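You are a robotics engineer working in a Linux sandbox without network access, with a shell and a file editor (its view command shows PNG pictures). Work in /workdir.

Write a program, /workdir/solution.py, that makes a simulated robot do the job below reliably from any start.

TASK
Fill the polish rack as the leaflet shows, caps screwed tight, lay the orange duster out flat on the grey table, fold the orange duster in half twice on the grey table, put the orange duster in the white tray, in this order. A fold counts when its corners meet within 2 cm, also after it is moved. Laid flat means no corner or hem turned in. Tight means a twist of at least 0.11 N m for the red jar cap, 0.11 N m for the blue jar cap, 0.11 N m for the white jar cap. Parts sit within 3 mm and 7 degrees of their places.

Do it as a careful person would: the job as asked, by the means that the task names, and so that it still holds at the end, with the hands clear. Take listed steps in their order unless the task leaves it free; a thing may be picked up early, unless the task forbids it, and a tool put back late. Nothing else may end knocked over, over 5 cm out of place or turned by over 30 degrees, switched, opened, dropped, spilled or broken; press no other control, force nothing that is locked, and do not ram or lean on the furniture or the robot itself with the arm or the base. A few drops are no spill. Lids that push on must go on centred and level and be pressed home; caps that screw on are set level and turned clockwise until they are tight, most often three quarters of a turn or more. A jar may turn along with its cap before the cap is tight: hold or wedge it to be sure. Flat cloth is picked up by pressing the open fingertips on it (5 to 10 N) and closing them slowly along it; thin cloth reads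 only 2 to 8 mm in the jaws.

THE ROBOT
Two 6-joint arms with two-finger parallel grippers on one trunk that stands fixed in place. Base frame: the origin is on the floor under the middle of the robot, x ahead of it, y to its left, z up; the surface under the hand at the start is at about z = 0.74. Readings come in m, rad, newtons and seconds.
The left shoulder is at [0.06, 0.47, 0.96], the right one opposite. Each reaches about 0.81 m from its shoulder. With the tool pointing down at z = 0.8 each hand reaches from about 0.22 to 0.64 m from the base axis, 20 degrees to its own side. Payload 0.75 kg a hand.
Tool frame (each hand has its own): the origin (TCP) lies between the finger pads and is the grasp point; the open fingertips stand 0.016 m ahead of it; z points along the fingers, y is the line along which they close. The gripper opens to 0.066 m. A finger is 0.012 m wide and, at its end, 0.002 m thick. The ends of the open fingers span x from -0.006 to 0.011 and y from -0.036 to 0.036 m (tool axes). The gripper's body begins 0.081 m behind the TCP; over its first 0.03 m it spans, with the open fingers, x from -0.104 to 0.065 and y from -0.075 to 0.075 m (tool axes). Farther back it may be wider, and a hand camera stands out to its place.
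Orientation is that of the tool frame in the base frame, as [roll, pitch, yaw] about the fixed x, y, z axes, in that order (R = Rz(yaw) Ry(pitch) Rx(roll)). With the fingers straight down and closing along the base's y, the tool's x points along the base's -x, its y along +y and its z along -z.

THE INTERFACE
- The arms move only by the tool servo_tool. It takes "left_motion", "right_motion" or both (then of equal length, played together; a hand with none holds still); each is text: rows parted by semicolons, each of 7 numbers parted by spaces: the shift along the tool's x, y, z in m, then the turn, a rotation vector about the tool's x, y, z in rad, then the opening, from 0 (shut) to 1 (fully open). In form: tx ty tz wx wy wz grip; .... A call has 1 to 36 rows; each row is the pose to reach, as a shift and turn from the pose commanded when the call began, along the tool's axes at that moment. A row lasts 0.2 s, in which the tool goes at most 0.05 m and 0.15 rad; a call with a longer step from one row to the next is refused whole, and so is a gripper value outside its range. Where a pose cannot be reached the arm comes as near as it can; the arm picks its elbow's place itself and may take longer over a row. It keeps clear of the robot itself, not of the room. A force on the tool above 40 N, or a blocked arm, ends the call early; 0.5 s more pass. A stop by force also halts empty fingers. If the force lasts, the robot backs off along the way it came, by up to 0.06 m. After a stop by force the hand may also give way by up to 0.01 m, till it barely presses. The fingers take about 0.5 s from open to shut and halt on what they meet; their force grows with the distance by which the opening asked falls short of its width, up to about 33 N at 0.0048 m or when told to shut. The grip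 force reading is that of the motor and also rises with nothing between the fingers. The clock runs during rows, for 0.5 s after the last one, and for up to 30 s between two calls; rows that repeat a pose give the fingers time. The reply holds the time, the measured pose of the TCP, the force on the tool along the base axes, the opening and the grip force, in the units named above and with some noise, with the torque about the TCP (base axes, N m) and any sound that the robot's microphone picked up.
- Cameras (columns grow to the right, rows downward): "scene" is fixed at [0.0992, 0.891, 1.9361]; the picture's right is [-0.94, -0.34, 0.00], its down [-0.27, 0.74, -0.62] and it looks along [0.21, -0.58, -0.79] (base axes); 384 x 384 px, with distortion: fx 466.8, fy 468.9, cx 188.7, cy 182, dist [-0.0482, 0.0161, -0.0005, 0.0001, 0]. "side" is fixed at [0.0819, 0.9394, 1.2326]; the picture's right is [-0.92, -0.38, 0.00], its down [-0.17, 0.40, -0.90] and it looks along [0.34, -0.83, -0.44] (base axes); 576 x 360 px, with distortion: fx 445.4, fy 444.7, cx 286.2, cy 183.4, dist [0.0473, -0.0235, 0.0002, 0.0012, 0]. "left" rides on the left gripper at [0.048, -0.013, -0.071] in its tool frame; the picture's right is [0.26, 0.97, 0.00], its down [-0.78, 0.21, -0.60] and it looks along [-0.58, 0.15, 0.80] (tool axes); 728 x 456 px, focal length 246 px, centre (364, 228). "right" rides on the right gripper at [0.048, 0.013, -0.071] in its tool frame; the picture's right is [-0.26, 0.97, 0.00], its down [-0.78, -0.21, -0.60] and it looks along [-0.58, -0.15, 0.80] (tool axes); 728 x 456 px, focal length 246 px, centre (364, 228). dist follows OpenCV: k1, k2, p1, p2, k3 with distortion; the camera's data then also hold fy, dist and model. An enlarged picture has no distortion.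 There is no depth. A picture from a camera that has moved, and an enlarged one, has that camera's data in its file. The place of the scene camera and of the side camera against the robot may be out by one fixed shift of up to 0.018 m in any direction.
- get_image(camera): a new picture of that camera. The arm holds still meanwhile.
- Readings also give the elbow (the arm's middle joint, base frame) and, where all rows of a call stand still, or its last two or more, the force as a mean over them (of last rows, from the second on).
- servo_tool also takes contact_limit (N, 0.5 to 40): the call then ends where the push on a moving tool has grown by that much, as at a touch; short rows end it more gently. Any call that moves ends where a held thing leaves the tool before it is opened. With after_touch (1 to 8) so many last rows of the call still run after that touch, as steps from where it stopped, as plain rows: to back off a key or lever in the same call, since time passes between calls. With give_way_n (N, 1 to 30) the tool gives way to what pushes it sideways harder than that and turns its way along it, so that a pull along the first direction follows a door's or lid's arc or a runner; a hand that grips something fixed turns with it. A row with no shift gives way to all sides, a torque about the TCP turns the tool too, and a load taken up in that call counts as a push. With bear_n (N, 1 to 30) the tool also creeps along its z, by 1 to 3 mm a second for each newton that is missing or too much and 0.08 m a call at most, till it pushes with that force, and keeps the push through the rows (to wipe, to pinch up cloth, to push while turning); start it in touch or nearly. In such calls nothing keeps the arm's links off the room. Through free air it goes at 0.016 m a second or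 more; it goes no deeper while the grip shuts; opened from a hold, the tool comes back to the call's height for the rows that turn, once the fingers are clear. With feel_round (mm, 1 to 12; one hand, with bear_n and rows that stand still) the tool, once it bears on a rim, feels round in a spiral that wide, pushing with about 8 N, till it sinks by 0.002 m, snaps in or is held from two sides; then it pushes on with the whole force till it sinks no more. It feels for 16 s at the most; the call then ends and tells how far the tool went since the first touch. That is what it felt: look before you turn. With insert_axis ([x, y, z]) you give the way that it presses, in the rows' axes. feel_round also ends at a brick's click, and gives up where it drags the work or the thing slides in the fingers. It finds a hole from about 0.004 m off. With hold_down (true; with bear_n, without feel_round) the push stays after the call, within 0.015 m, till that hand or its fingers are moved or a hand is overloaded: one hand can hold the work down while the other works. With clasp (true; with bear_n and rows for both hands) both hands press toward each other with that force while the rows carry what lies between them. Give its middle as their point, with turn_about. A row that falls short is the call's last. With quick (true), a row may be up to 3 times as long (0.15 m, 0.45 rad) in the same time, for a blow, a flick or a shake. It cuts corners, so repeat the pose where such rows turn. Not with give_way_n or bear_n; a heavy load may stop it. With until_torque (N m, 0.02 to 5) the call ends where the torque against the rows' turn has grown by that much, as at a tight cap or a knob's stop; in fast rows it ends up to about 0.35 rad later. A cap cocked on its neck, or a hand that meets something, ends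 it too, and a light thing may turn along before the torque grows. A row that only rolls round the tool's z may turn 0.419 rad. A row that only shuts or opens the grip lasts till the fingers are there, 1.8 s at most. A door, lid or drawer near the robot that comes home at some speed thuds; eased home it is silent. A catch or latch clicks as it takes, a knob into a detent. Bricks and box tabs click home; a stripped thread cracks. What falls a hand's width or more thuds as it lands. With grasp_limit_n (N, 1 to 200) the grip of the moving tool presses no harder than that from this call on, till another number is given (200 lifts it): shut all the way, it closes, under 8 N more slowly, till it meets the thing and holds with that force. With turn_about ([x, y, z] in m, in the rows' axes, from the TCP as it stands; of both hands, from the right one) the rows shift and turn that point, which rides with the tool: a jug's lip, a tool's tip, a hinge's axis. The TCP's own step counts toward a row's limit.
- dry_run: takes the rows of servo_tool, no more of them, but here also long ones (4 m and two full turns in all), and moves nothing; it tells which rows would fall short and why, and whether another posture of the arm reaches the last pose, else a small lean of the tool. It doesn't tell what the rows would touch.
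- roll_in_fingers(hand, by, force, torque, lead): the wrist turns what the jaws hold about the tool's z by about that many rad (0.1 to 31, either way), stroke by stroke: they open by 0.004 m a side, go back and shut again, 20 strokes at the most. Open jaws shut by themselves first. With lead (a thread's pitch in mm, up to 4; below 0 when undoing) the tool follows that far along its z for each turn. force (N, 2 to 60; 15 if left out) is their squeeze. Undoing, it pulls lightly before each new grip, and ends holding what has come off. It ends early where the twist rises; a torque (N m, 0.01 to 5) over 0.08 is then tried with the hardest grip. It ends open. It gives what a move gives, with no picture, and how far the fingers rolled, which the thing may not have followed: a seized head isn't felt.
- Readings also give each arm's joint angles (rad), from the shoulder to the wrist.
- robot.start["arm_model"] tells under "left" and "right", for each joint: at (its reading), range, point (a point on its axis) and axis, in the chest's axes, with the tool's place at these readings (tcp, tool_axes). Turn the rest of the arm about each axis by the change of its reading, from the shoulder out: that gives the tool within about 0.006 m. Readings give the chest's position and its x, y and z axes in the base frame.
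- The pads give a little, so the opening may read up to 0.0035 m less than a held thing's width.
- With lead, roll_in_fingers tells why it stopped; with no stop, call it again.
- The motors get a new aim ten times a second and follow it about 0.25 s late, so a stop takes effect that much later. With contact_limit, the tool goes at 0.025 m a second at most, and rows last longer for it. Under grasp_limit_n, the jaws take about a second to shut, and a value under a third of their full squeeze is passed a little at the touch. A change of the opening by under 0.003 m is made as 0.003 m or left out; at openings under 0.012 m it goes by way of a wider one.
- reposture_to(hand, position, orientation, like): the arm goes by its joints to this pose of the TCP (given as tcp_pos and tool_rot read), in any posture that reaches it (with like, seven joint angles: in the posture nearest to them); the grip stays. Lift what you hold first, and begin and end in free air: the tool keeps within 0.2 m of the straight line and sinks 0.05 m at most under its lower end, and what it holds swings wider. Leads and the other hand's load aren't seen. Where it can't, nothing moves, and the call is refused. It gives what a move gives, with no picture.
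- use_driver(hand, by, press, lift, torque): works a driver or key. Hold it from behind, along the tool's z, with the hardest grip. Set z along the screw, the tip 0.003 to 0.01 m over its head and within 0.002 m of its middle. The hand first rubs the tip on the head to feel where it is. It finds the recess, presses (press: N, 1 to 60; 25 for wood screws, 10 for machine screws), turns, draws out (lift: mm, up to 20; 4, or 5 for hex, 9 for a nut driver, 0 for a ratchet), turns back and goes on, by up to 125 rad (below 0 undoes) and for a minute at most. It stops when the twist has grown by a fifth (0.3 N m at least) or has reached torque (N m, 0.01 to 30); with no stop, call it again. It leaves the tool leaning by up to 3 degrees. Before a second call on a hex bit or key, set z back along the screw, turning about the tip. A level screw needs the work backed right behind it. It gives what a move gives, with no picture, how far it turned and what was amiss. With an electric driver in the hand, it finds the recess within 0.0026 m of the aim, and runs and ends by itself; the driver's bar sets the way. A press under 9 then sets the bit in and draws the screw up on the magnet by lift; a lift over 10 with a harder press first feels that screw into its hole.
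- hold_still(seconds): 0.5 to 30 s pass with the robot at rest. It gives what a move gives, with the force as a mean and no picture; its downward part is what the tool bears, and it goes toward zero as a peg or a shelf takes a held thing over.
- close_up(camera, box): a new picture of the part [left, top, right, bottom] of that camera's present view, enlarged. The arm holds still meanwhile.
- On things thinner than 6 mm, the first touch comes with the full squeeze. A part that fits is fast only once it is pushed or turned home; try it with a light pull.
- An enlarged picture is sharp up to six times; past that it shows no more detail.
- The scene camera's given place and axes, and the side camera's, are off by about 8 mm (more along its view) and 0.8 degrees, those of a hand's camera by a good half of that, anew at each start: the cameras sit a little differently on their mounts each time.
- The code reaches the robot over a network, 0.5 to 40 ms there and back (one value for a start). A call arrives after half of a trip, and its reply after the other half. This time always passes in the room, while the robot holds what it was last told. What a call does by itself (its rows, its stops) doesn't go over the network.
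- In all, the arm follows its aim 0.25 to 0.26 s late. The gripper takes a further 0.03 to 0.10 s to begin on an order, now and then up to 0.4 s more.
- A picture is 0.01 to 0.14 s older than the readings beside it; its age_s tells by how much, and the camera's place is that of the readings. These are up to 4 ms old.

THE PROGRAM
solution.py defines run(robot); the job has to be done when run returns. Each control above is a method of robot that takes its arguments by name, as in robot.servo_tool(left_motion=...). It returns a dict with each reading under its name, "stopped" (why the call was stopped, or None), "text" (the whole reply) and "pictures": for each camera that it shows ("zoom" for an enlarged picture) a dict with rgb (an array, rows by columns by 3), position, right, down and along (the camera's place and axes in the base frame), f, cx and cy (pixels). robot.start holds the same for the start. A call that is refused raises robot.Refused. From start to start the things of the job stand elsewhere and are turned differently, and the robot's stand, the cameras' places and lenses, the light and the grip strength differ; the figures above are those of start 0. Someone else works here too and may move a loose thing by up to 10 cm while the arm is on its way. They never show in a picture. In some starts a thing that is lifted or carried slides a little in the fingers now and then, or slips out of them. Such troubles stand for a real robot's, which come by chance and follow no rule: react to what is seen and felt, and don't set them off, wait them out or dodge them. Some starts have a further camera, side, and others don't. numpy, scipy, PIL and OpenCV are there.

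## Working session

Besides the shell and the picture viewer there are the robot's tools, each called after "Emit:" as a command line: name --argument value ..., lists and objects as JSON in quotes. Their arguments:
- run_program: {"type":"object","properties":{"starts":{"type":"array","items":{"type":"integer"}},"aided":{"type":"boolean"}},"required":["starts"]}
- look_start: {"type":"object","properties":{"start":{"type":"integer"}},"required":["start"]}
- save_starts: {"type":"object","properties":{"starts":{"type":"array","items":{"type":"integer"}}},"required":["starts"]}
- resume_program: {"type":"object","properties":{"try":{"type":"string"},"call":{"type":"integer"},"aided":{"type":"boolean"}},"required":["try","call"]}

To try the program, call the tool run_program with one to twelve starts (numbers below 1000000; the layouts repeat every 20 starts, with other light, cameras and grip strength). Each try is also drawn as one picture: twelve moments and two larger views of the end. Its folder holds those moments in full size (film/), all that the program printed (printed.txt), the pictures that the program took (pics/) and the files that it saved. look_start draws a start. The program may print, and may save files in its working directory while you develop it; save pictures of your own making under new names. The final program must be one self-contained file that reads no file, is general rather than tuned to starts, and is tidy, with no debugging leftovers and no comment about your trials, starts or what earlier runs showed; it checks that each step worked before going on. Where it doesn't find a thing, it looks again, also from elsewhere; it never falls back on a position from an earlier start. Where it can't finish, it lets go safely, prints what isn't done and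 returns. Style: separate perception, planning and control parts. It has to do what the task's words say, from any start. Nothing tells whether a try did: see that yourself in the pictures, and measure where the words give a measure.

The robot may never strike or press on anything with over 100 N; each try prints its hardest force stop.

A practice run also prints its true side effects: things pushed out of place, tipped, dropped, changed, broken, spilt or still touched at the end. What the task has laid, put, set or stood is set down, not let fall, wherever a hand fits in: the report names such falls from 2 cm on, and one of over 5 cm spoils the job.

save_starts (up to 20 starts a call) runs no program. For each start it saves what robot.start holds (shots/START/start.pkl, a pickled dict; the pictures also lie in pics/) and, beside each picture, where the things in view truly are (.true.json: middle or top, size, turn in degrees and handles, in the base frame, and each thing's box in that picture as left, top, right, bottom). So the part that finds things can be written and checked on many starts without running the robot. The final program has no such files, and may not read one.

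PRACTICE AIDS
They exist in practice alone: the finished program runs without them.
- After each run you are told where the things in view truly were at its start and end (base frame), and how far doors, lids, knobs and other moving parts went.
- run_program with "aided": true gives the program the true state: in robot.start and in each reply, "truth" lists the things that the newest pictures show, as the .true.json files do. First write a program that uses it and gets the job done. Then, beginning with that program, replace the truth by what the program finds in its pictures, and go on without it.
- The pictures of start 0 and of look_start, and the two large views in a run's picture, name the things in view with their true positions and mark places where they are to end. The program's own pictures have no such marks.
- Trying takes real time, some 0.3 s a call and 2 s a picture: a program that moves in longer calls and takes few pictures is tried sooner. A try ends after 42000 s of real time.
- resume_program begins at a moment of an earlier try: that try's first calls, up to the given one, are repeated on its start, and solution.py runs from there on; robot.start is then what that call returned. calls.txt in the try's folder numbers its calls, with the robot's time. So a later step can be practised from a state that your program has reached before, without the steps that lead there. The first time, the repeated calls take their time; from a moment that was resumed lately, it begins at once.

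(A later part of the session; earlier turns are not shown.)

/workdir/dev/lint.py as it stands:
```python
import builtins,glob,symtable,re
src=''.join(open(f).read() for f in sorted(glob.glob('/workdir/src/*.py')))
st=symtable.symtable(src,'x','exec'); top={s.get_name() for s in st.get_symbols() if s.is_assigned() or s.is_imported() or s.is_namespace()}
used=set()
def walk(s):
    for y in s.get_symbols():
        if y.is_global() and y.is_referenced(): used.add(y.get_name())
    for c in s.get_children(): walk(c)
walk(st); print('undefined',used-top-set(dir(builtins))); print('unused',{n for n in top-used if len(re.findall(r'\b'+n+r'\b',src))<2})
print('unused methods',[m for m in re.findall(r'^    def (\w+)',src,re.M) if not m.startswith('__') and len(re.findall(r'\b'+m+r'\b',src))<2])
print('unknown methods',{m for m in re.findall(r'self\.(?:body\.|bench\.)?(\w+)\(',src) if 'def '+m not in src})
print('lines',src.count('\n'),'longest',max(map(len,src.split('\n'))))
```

```bash
cd /workdir && cp dev/final_v132.py solution.py; sync; for d in runs/133_start*; do echo "== $d"; grep -v "side \|SEATS" $d/out.txt | cut -d' ' -f1,3- | cut -c1-150 | sed 's/array//g; s/  */ /g'; done
```

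```text
== runs/133_start646
[155 near rough [0, 0, -2] stray 1.0 m0.87 v1.00 [-0.3 0.3 -1.5]
[156 near smooth [0, 0, -1] stray 0.9 m0.85 v1.00 [-0.6 0.5 -1.4]
[159 near rough [-1, 1, 1] stray 1.1 m0.98 v1.00 [ 0.1 -0.3 -0.6]
[160 near smooth [0, 1, -1] stray 1.1 m0.94 v1.00 [ 0.1 0. -0.5]
[163 near rough [-2, 0, 5] stray 0.5 m0.99 v1.00 [ 0.3 -0.8 -0.4]
[164 near smooth [-1, 0, 1] stray 0.5 m0.91 v1.00 [ 0.3 -0.1 -0.5]
[166 near smooth [0, 0, -1] stray 1.1 m0.97 v1.00 [0.2 0.5 0.4]
[170 PRINT Stopping, as the left hand cannot reach [0.6 0.2 0.8].
[174 PRINT Not done: the coarse jar is not in the rack; the fine jar is not in the rack; the finish jar is not in the rack; the red cap is not in the 
== runs/133_start658
[164 near rough [1, 1, -2] stray 0.8 m0.87 v1.00 [ 0.3 0.3 -1.8]
[165 near smooth [1, 1, -1] stray 1.6 m0.87 v1.00 [-0.2 0.5 -0.8]
[168 near rough [-1, 1, 0] stray 1.2 m0.97 v1.00 [-0.1 0.2 -1.5]
[169 near smooth [0, 1, 0] stray 1.5 m0.91 v1.00 [-0.2 0.3 -0.8]
[172 near rough [-2, 1, 5] stray 0.8 m0.99 v1.00 [ 0.3 -0.9 -0.9]
[173 near smooth [0, 1, 1] stray 1.1 m0.94 v1.00 [ 0.3 0. -0.5]
[175 near smooth [2, 0, -3] stray 0.9 m0.98 v1.00 [0.1 0.9 0.2]
[180 PRINT Stopping, as the left hand cannot reach [0.6 0.2 0.8].
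[184 PRINT Not done: the coarse jar is not in the rack; the fine jar is not in the rack; the finish jar is not in the rack; the red cap is not in the 
== runs/133_start661
[155 near rough [0, 1, 5] stray 0.7 m0.90 v1.00 [-0.7 -0.3 -0.1]
[156 near smooth [-1, 2, 4] stray 1.3 m0.95 v1.00 [-1.3 -0.5 0.2]
[159 near rough [0, 1, 0] stray 1.0 m0.98 v1.00 [ 0.2 0.3 -0.8]
[160 near smooth [0, 1, -1] stray 1.5 m0.90 v1.00 [-0.1 0. -0.7]
[163 near rough [0, 0, 0] stray 0.4 m0.98 v1.00 [ 0.2 -0.2 -0.4]
[164 near smooth [0, 1, -1] stray 0.9 m0.87 v1.00 [ 0.2 -0.1 -0.8]
[166 near smooth [0, 0, -3] stray 1.4 m0.96 v1.00 [-0. 0.1 0.3]
[175 TIPPED 1 0.31 ('smooth', ([-0. , 0.6, -0.5]), 0, 0)
[177 near smooth [-5, 2, -2] stray 5.7 m0.98 v1.00 [ 0. -0.7 -0.4]
[186 TIPPED 1 0.21 ('smooth', ([ 4. , -2.5, 6.5]), -1, 13)
[193 near rough [0, 1, 2] stray 0.6 m0.97 v1.00 [-0.6 -0.1 0. ]
[196 near smooth [10, -5, 5] stray 12.3 m0.83 v1.00 [ 4. 11.1 -1.9]
[199 near smooth [11, -4, 5] stray 12.3 m0.90 v1.00 [ 5.2 11.7 -1.4]
[202 near smooth [10, -5, 5] stray 12.2 m0.87 v1.00 [ 5.5 10.8 -1.3]
[204 near smooth [11, -6, 3] stray 12.5 m0.96 v1.00 [ 5.7 12.7 -0.5]
[259 MEND True [('rough ', ([ 0. , 0.5, -0.5]), 0, 0), ('smooth', ([ 0. , 1.5, -0.5]), 0, 0)]
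[261 near smooth [0, 0, -2] stray 0.3 m0.99 v1.00 [-0.1 0.1 0.3]
[271 TIPPED 1 0.29 ('smooth', ([6. , 0.5, 5.5]), 0, 18)
[278 near rough [-1, 1, 1] stray 1.4 m0.97 v1.00 [-0.7 -0.4 0.1]
[281 near smooth [15, 1, 4] stray 14.8 m0.88 v1.00 [-1. 16.1 -0.4]
[284 near smooth [14, 1, 3] stray 14.2 m0.88 v1.00 [-0.9 16.7 -0.4]
[287 near smooth [14, 1, 4] stray 14.2 m0.90 v1.00 [-0.7 14.6 -0.2]
[289 near smooth [15, 0, 2] stray 14.7 m0.92 v1.00 [ 0.4 15.9 0.1]
[314 MEND True [('rough ', ([ 0. , 0.5, -0.5]), 0, 0), ('smooth', ([ 0. , 1.5, -0.5]), 0, 0)]
[316 near smooth [0, 0, -2] stray 0.7 m0.96 v1.00 [-0.2 0.2 0.3]
[319 PRINT Stopping, as the left hand cannot reach [0.5 0.3 0.8].
[323 PRINT Not done: the coarse jar is not in the rack; the fine jar is not in the rack; the finish jar is not in the rack; the red cap is not in the 
== runs/133_start667
[148 near rough [1, 0, 0] stray 0.8 m0.92 v1.00 [ 0.2 0.5 -1.5]
[149 near smooth [0, 1, -1] stray 0.8 m0.83 v1.00 [-0.4 0.4 -1.1]
[152 near rough [-1, 1, 2] stray 0.3 m0.99 v1.00 [ 0.2 -0.2 -0.8]
[153 near smooth [0, 1, 0] stray 1.0 m0.90 v1.00 [-0.2 -0.2 -0.4]
[156 near rough [-1, 0, 4] stray 0.5 m0.98 v1.00 [ 0.4 -0.3 -0.7]
[157 near smooth [-1, 1, 1] stray 0.6 m0.93 v1.00 [ 0.3 -0.2 -0.5]
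[159 near smooth [0, 1, -2] stray 1.3 m0.99 v1.00 [0.1 0.5 0.3]
[163 PRINT Stopping, as the left hand cannot reach [0.6 0.2 0.8].
[167 PRINT Not done: the coarse jar is not in the rack; the fine jar is not in the rack; the finish jar is not in the rack; the red cap is not in the 
== runs/133_start669
[150 near rough [-1, 1, 2] stray 0.1 m0.97 v1.00 [-0.5 0.2 -0.9]
[151 near smooth [-1, 0, 1] stray 0.8 m0.85 v1.00 [-0.5 0.3 -1.1]
[154 near rough [-1, 1, 2] stray 0.9 m0.97 v1.00 [ 0. -0.1 -0.2]
[155 near smooth [0, 1, 0] stray 0.9 m0.90 v1.00 [-0.2 0.1 -0.3]
[158 near rough [-2, 0, 6] stray 0.2 m0.99 v1.00 [ 0.1 -0.7 -0.2]
[159 near smooth [-1, 0, 2] stray 0.6 m0.90 v1.00 [ 0. -0.3 -0.4]
[161 near smooth [-1, -1, 0] stray 1.2 m0.96 v1.00 [ 0.2 -0.2 0.5]
[172 TIPPED -1 0.22 ('smooth', ([ 1. , -0.4, -0.5]), 0, 0)
[174 near smooth [-3, -2, 0] stray 2.6 m0.94 v1.00 [ 0.4 -0.6 0. ]
[179 PRINT Stopping, as the left hand cannot reach [0.6 0.2 0.8].
[183 PRINT Not done: the coarse jar is not in the rack; the fine jar is not in the rack; the finish jar is not in the rack; the red cap is not in the 
== runs/133_start670
[143 near rough [-1, 2, 3] stray 1.6 m0.87 v1.00 [-1.2 -4.2 1.2]
[144 near smooth [-1, 2, 3] stray 1.0 m0.95 v1.00 [-1.3 -4. 1.5]
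[147 near rough [0, 1, -1] stray 1.2 m0.97 v1.00 [ 0.1 0.1 -0.6]
[148 near smooth [0, 1, -1] stray 0.9 m0.89 v1.00 [ 0.1 0. -0.7]
[151 near rough [-1, 1, -1] stray 0.9 m0.99 v1.00 [-0. -0.4 -0.2]
[152 near smooth [0, 0, -1] stray 0.3 m0.87 v1.00 [ 0.3 0.2 -0.9]
[154 near smooth [0, 0, -3] stray 1.2 m0.96 v1.00 [-0. -0.1 0.2]
[157 PRINT Stopping, as the left hand cannot reach [0.5 0.2 0.8].
[161 PRINT Not done: the coarse jar is not in the rack; the fine jar is not in the rack; the finish jar is not in the rack; the red cap is not in the 
== runs/133_start672
[169 near rough [0, 0, -1] stray 0.8 m0.88 v1.00 [ 0. 0.2 -1. ]
[170 near smooth [0, 0, 0] stray 0.5 m0.85 v1.00 [-0. 0.3 -1.1]
[173 near rough [-1, 1, 0] stray 1.2 m0.99 v1.00 [-0.1 -0.2 -0.4]
[174 near smooth [0, 1, 1] stray 0.7 m0.88 v1.00 [-0.1 -0. -0.7]
[177 near rough [0, 1, -1] stray 0.9 m0.91 v1.00 [ 0.3 0. -0.9]
[178 near smooth [1, 0, -1] stray 0.6 m0.85 v1.00 [ 0.3 0.3 -1.2]
[180 near smooth [0, 0, -2] stray 1.1 m0.99 v1.00 [0. 0.3 0.2]
[190 TIPPED -1 0.33 ('smooth', ([ 0. , 1.5, -0.5]), 0, 0)
[192 near smooth [0, 0, -1] stray 1.0 m0.99 v1.00 [-0.1 0.4 0.5]
[198 PRINT Stopping, as the left hand cannot reach [0.5 0.1 0.8].
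[202 PRINT Not done: the coarse jar is not in the rack; the fine jar is not in the rack; the finish jar is not in the rack; the red cap is not in the 
== runs/133_start674
[153 near rough [1, 0, -3] stray 1.2 m0.86 v1.00 [-0.4 0. -0.5]
[154 near smooth [0, 1, -3] stray 2.4 m0.57 v1.00 [-0.7 -0.4 -0.8]
[157 near rough [-1, 0, 2] stray 0.3 m0.97 v1.00 [ 0.3 -0.3 0.1]
[158 near smooth [-1, 2, -1] stray 1.8 m0.90 v1.00 [ 0.1 -0.2 -0.4]
[161 near rough [0, 0, 0] stray 0.4 m0.93 v1.00 [ 0.5 0.4 -0.3]
[162 near smooth [0, 1, -1] stray 1.2 m0.85 v1.00 [-0.3 0.2 -0.8]
[164 near smooth [0, 0, -2] stray 0.9 m0.94 v1.00 [0. 0.2 0.4]
[172 TIPPED -1 0.35 ('smooth', ([-7. , 0.5, 5.5]), 0, 18)
[179 near rough [0, 2, 2] stray 0.9 m0.93 v1.00 [-1. -4.1 1.6]
[182 near smooth [-15, 0, 2] stray 14.5 m0.62 v1.00 [ -1.3 -17.4 1.5]
[185 near smooth [-13, 1, 4] stray 9.2 m0.77 v1.00 [ 1.2 -16.6 -0.8]
[188 near smooth [-14, 1, 7] stray 12.3 m0.65 v1.00 [ -0.6 -10.1 -2.3]
[190 near smooth [-14, 0, 3] stray 9.4 m0.89 v1.00 [ 0.8 -15.7 0.1]
[217 MEND True [('rough ', ([ 0.7, 0.4, -0.5]), 0, 0), ('smooth', ([ 0. , 0.4, -0.5]), 0, 0)]
[219 near smooth [0, 0, -2] stray 1.3 m0.98 v1.00 [0.1 0.2 0.2]
[222 PRINT Stopping, as the left hand cannot reach [0.6 0.1 0.8].
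[226 PRINT Not done: the coarse jar is not in the rack; the fine jar is not in the rack; the finish jar is not in the rack; the red cap is not in the 
```

```bash
cd /workdir && python3 dev/lint.py; diff -r src dev/src_v132; cmp solution.py dev/final_v132.py && echo same; tail -c 200 src/k_rack_job.py | cat -A | tail -8
```

```text
undefined set()
unused set()
unused methods []
unknown methods {'likeness'}
lines 2585 longest 156
diff -r src/e_parts.py dev/src_v132/e_parts.py
140,141c140,141
< def fit_near_seat(view, part, seat, tips=(0, -0.12, 0.12, -0.24, 0.24)):
<     """The best fit of a part in or just over its seat, where it may be tipped across the rack by one of these angles."""
---
> def fit_in_seat(view, part, seat):
>     """The pose of a part that stands in or just over its seat, or None if the view shows no such part."""
145c145
<     starts = [seat @ nudge([0, 0, rise, 0, tip, 0]) for tip in tips for rise in (0, 0.005, 0.01)]
---
>     starts = [shifted(seat, rise * Z) for rise in (0, 0.005, 0.01)]
147,154c147,149
<     return max((fit_shape([view], shape, start, spans, (0.003, 0.003, 0.02, 0.05, 0.05, 0.1), floor) for start in starts),
<                key=lambda fit: fit.merit - 0.3 * angle_between(fit.frame[:3, 2], Z))
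< 
< 
< def fit_in_seat(view, part, seat):
<     """The pose of a part that stands upright in or just over its seat, or None if the view shows no such part."""
<     fit = fit_near_seat(view, part, seat, tips=(0,))
<     if fit.matched < 0.62 or fit.visible < 0.3 or norm((inv(seat) @ fit.frame)[:2, 3]) > 0.004:
---
>     best = max((fit_shape([view], shape, start, spans, (0.003, 0.003, 0.02, 0.05, 0.05, 0.1), floor) for start in starts),
>                key=lambda fit: fit.merit)
>     if best.matched < 0.62 or best.visible < 0.3 or norm((inv(seat) @ best.frame)[:2, 3]) > 0.004:
156c151
<     return fit.frame
---
>     return best.frame
diff -r src/k_rack_job.py dev/src_v132/k_rack_job.py
87,90c87
<             if part.form is BLOCK and norm((part.frame - self.seat(part))[:2, 3]) < 0.015:
<                 fit = fit_near_seat(view, part, self.seat(part))
<             else:
<                 fit = best_pose([view], part.form, [part.frame], part.frame, tilt=0.01)
---
>             fit = best_pose([view], part.form, [part.frame], part.frame, tilt=0.01)
305,328d301
< 
<     def still_sits(self, block):
<         """Whether the block's top shows where it belongs, from above or else from one side."""
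<         for side in (None, -X, -Y):
<             if not self.register_rack(self.bench.view_of(self.arm, apply(self.bench.rack, RACK_OUTLINE), side)):
<                 self.bench.search_rack(self.arm)
<             seat = self.seat(block)
<             view = self.body.look(self.arm, apply(seat, BLOCK.points), 0.015)
<             fit = fit_near_seat(view, block, seat)
<             block.frame = fit.frame if fit.matched > 0.62 else block.frame
<             top, due = (apply(frame, BLOCK.size[2] * Z) for frame in (fit.frame, seat))
<             if fit.matched > 0.62 and norm(np.cross(top - due, unit(due - view.eye))) < 0.003:
<                 return True
<         return False
< 
<     def mend(self):
<         """Sets any of the blocks, which stand nearest to the duster, in anew if it is askew; tells whether one was."""
<         self.bench.clear_hands()
<         askew = [part for part in self.seated if part.form is BLOCK and not self.still_sits(part)]
<         for block in askew:
<             self.seated.remove(block)
<             self.put_in(block)
<         return bool(askew)
< 
diff -r src/l_cloth_job.py dev/src_v132/l_cloth_job.py
8,9c8,9
<     def __init__(self, bench, rack_work):
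<         self.bench, self.body, self.rack_work = bench, bench.body, rack_work
---
>     def __init__(self, bench):
>         self.bench, self.body = bench, bench.body
411,412d410
<                 if self.rack_work.mend():
<                     raise Setback("the rack, which comes first, had to be put right")
diff -r src/m_run.py dev/src_v132/m_run.py
10c10
<         DusterWork(bench, rack_work).finish()
---
>         DusterWork(bench).finish()
same
r part in self.seated if part.form is BLOCK and not self.still_sits(part)]$
        for block in askew:$
            self.seated.remove(block)$
            self.put_in(block)$
        return bool(askew)$
$
```

```bash
cd /workdir && cmp solution.py dev/final_v132.py && echo "solution.py is the validated file"; python3 -m py_compile solution.py && echo compiles; grep -nE "^(import|from) " solution.py; echo "--- file access / aids / leftovers:"; grep -nEi "\bopen\(|imwrite|imread|pickle|np\.(save|load)|truth|debug|TODO|trial|start [0-9]|run [0-9]" solution.py; echo "--- prints:"; grep -n "print(" solution.py; echo "--- end:"; tail -25 solution.py; sync
```

```text
solution.py is the validated file
compiles
6:import contextlib
7:import copy
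8:import functools
9:import itertools
10:from dataclasses import dataclass
12:import cv2
13:import numpy as np
14:from scipy.interpolate import interp1d
15:from scipy.ndimage import maximum_filter1d, uniform_filter1d
16:from scipy.optimize import least_squares, linear_sum_assignment
17:from scipy.spatial.transform import Rotation
--- file access / aids / leftovers:
--- prints:
2094:                print(f"Trying again, as {setback}.")
2375:                print(f"Trying again, as {setback}.")
2520:                print(f"Laying the duster out again, as {setback}.")
2546:        print(f"Stopping, as {setback}.")
2551:    print("Not done: " + "; ".join(undone) + "." if undone else "The rack is filled and the folded duster is in the tray.")
--- end:
            if not self.fold_and_put_away():
                raise Setback("the duster would not stay folded with its corners together")
        finally:
            self.let_go()
            self.put_back()



def run(robot):
    bench = Bench(Body(robot))
    rack_work, duster_done = None, False
    try:
        bench.prepare_left()
        bench.prepare_right()
        rack_work = RackWork(bench)
        rack_work.fill()
        DusterWork(bench).finish()
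        duster_done = True
    except Setback as setback:
        print(f"Stopping, as {setback}.")
    bench.clear_hands()
    seated = [part.name for part in rack_work.seated] if rack_work else []
    undone = [f"the {part.name} is not in the rack" for part in leaflet_parts() if part.name not in seated]
    undone += [] if duster_done else ["the duster is not folded and put away"]
    print("Not done: " + "; ".join(undone) + "." if undone else "The rack is filled and the folded duster is in the tray.")
```

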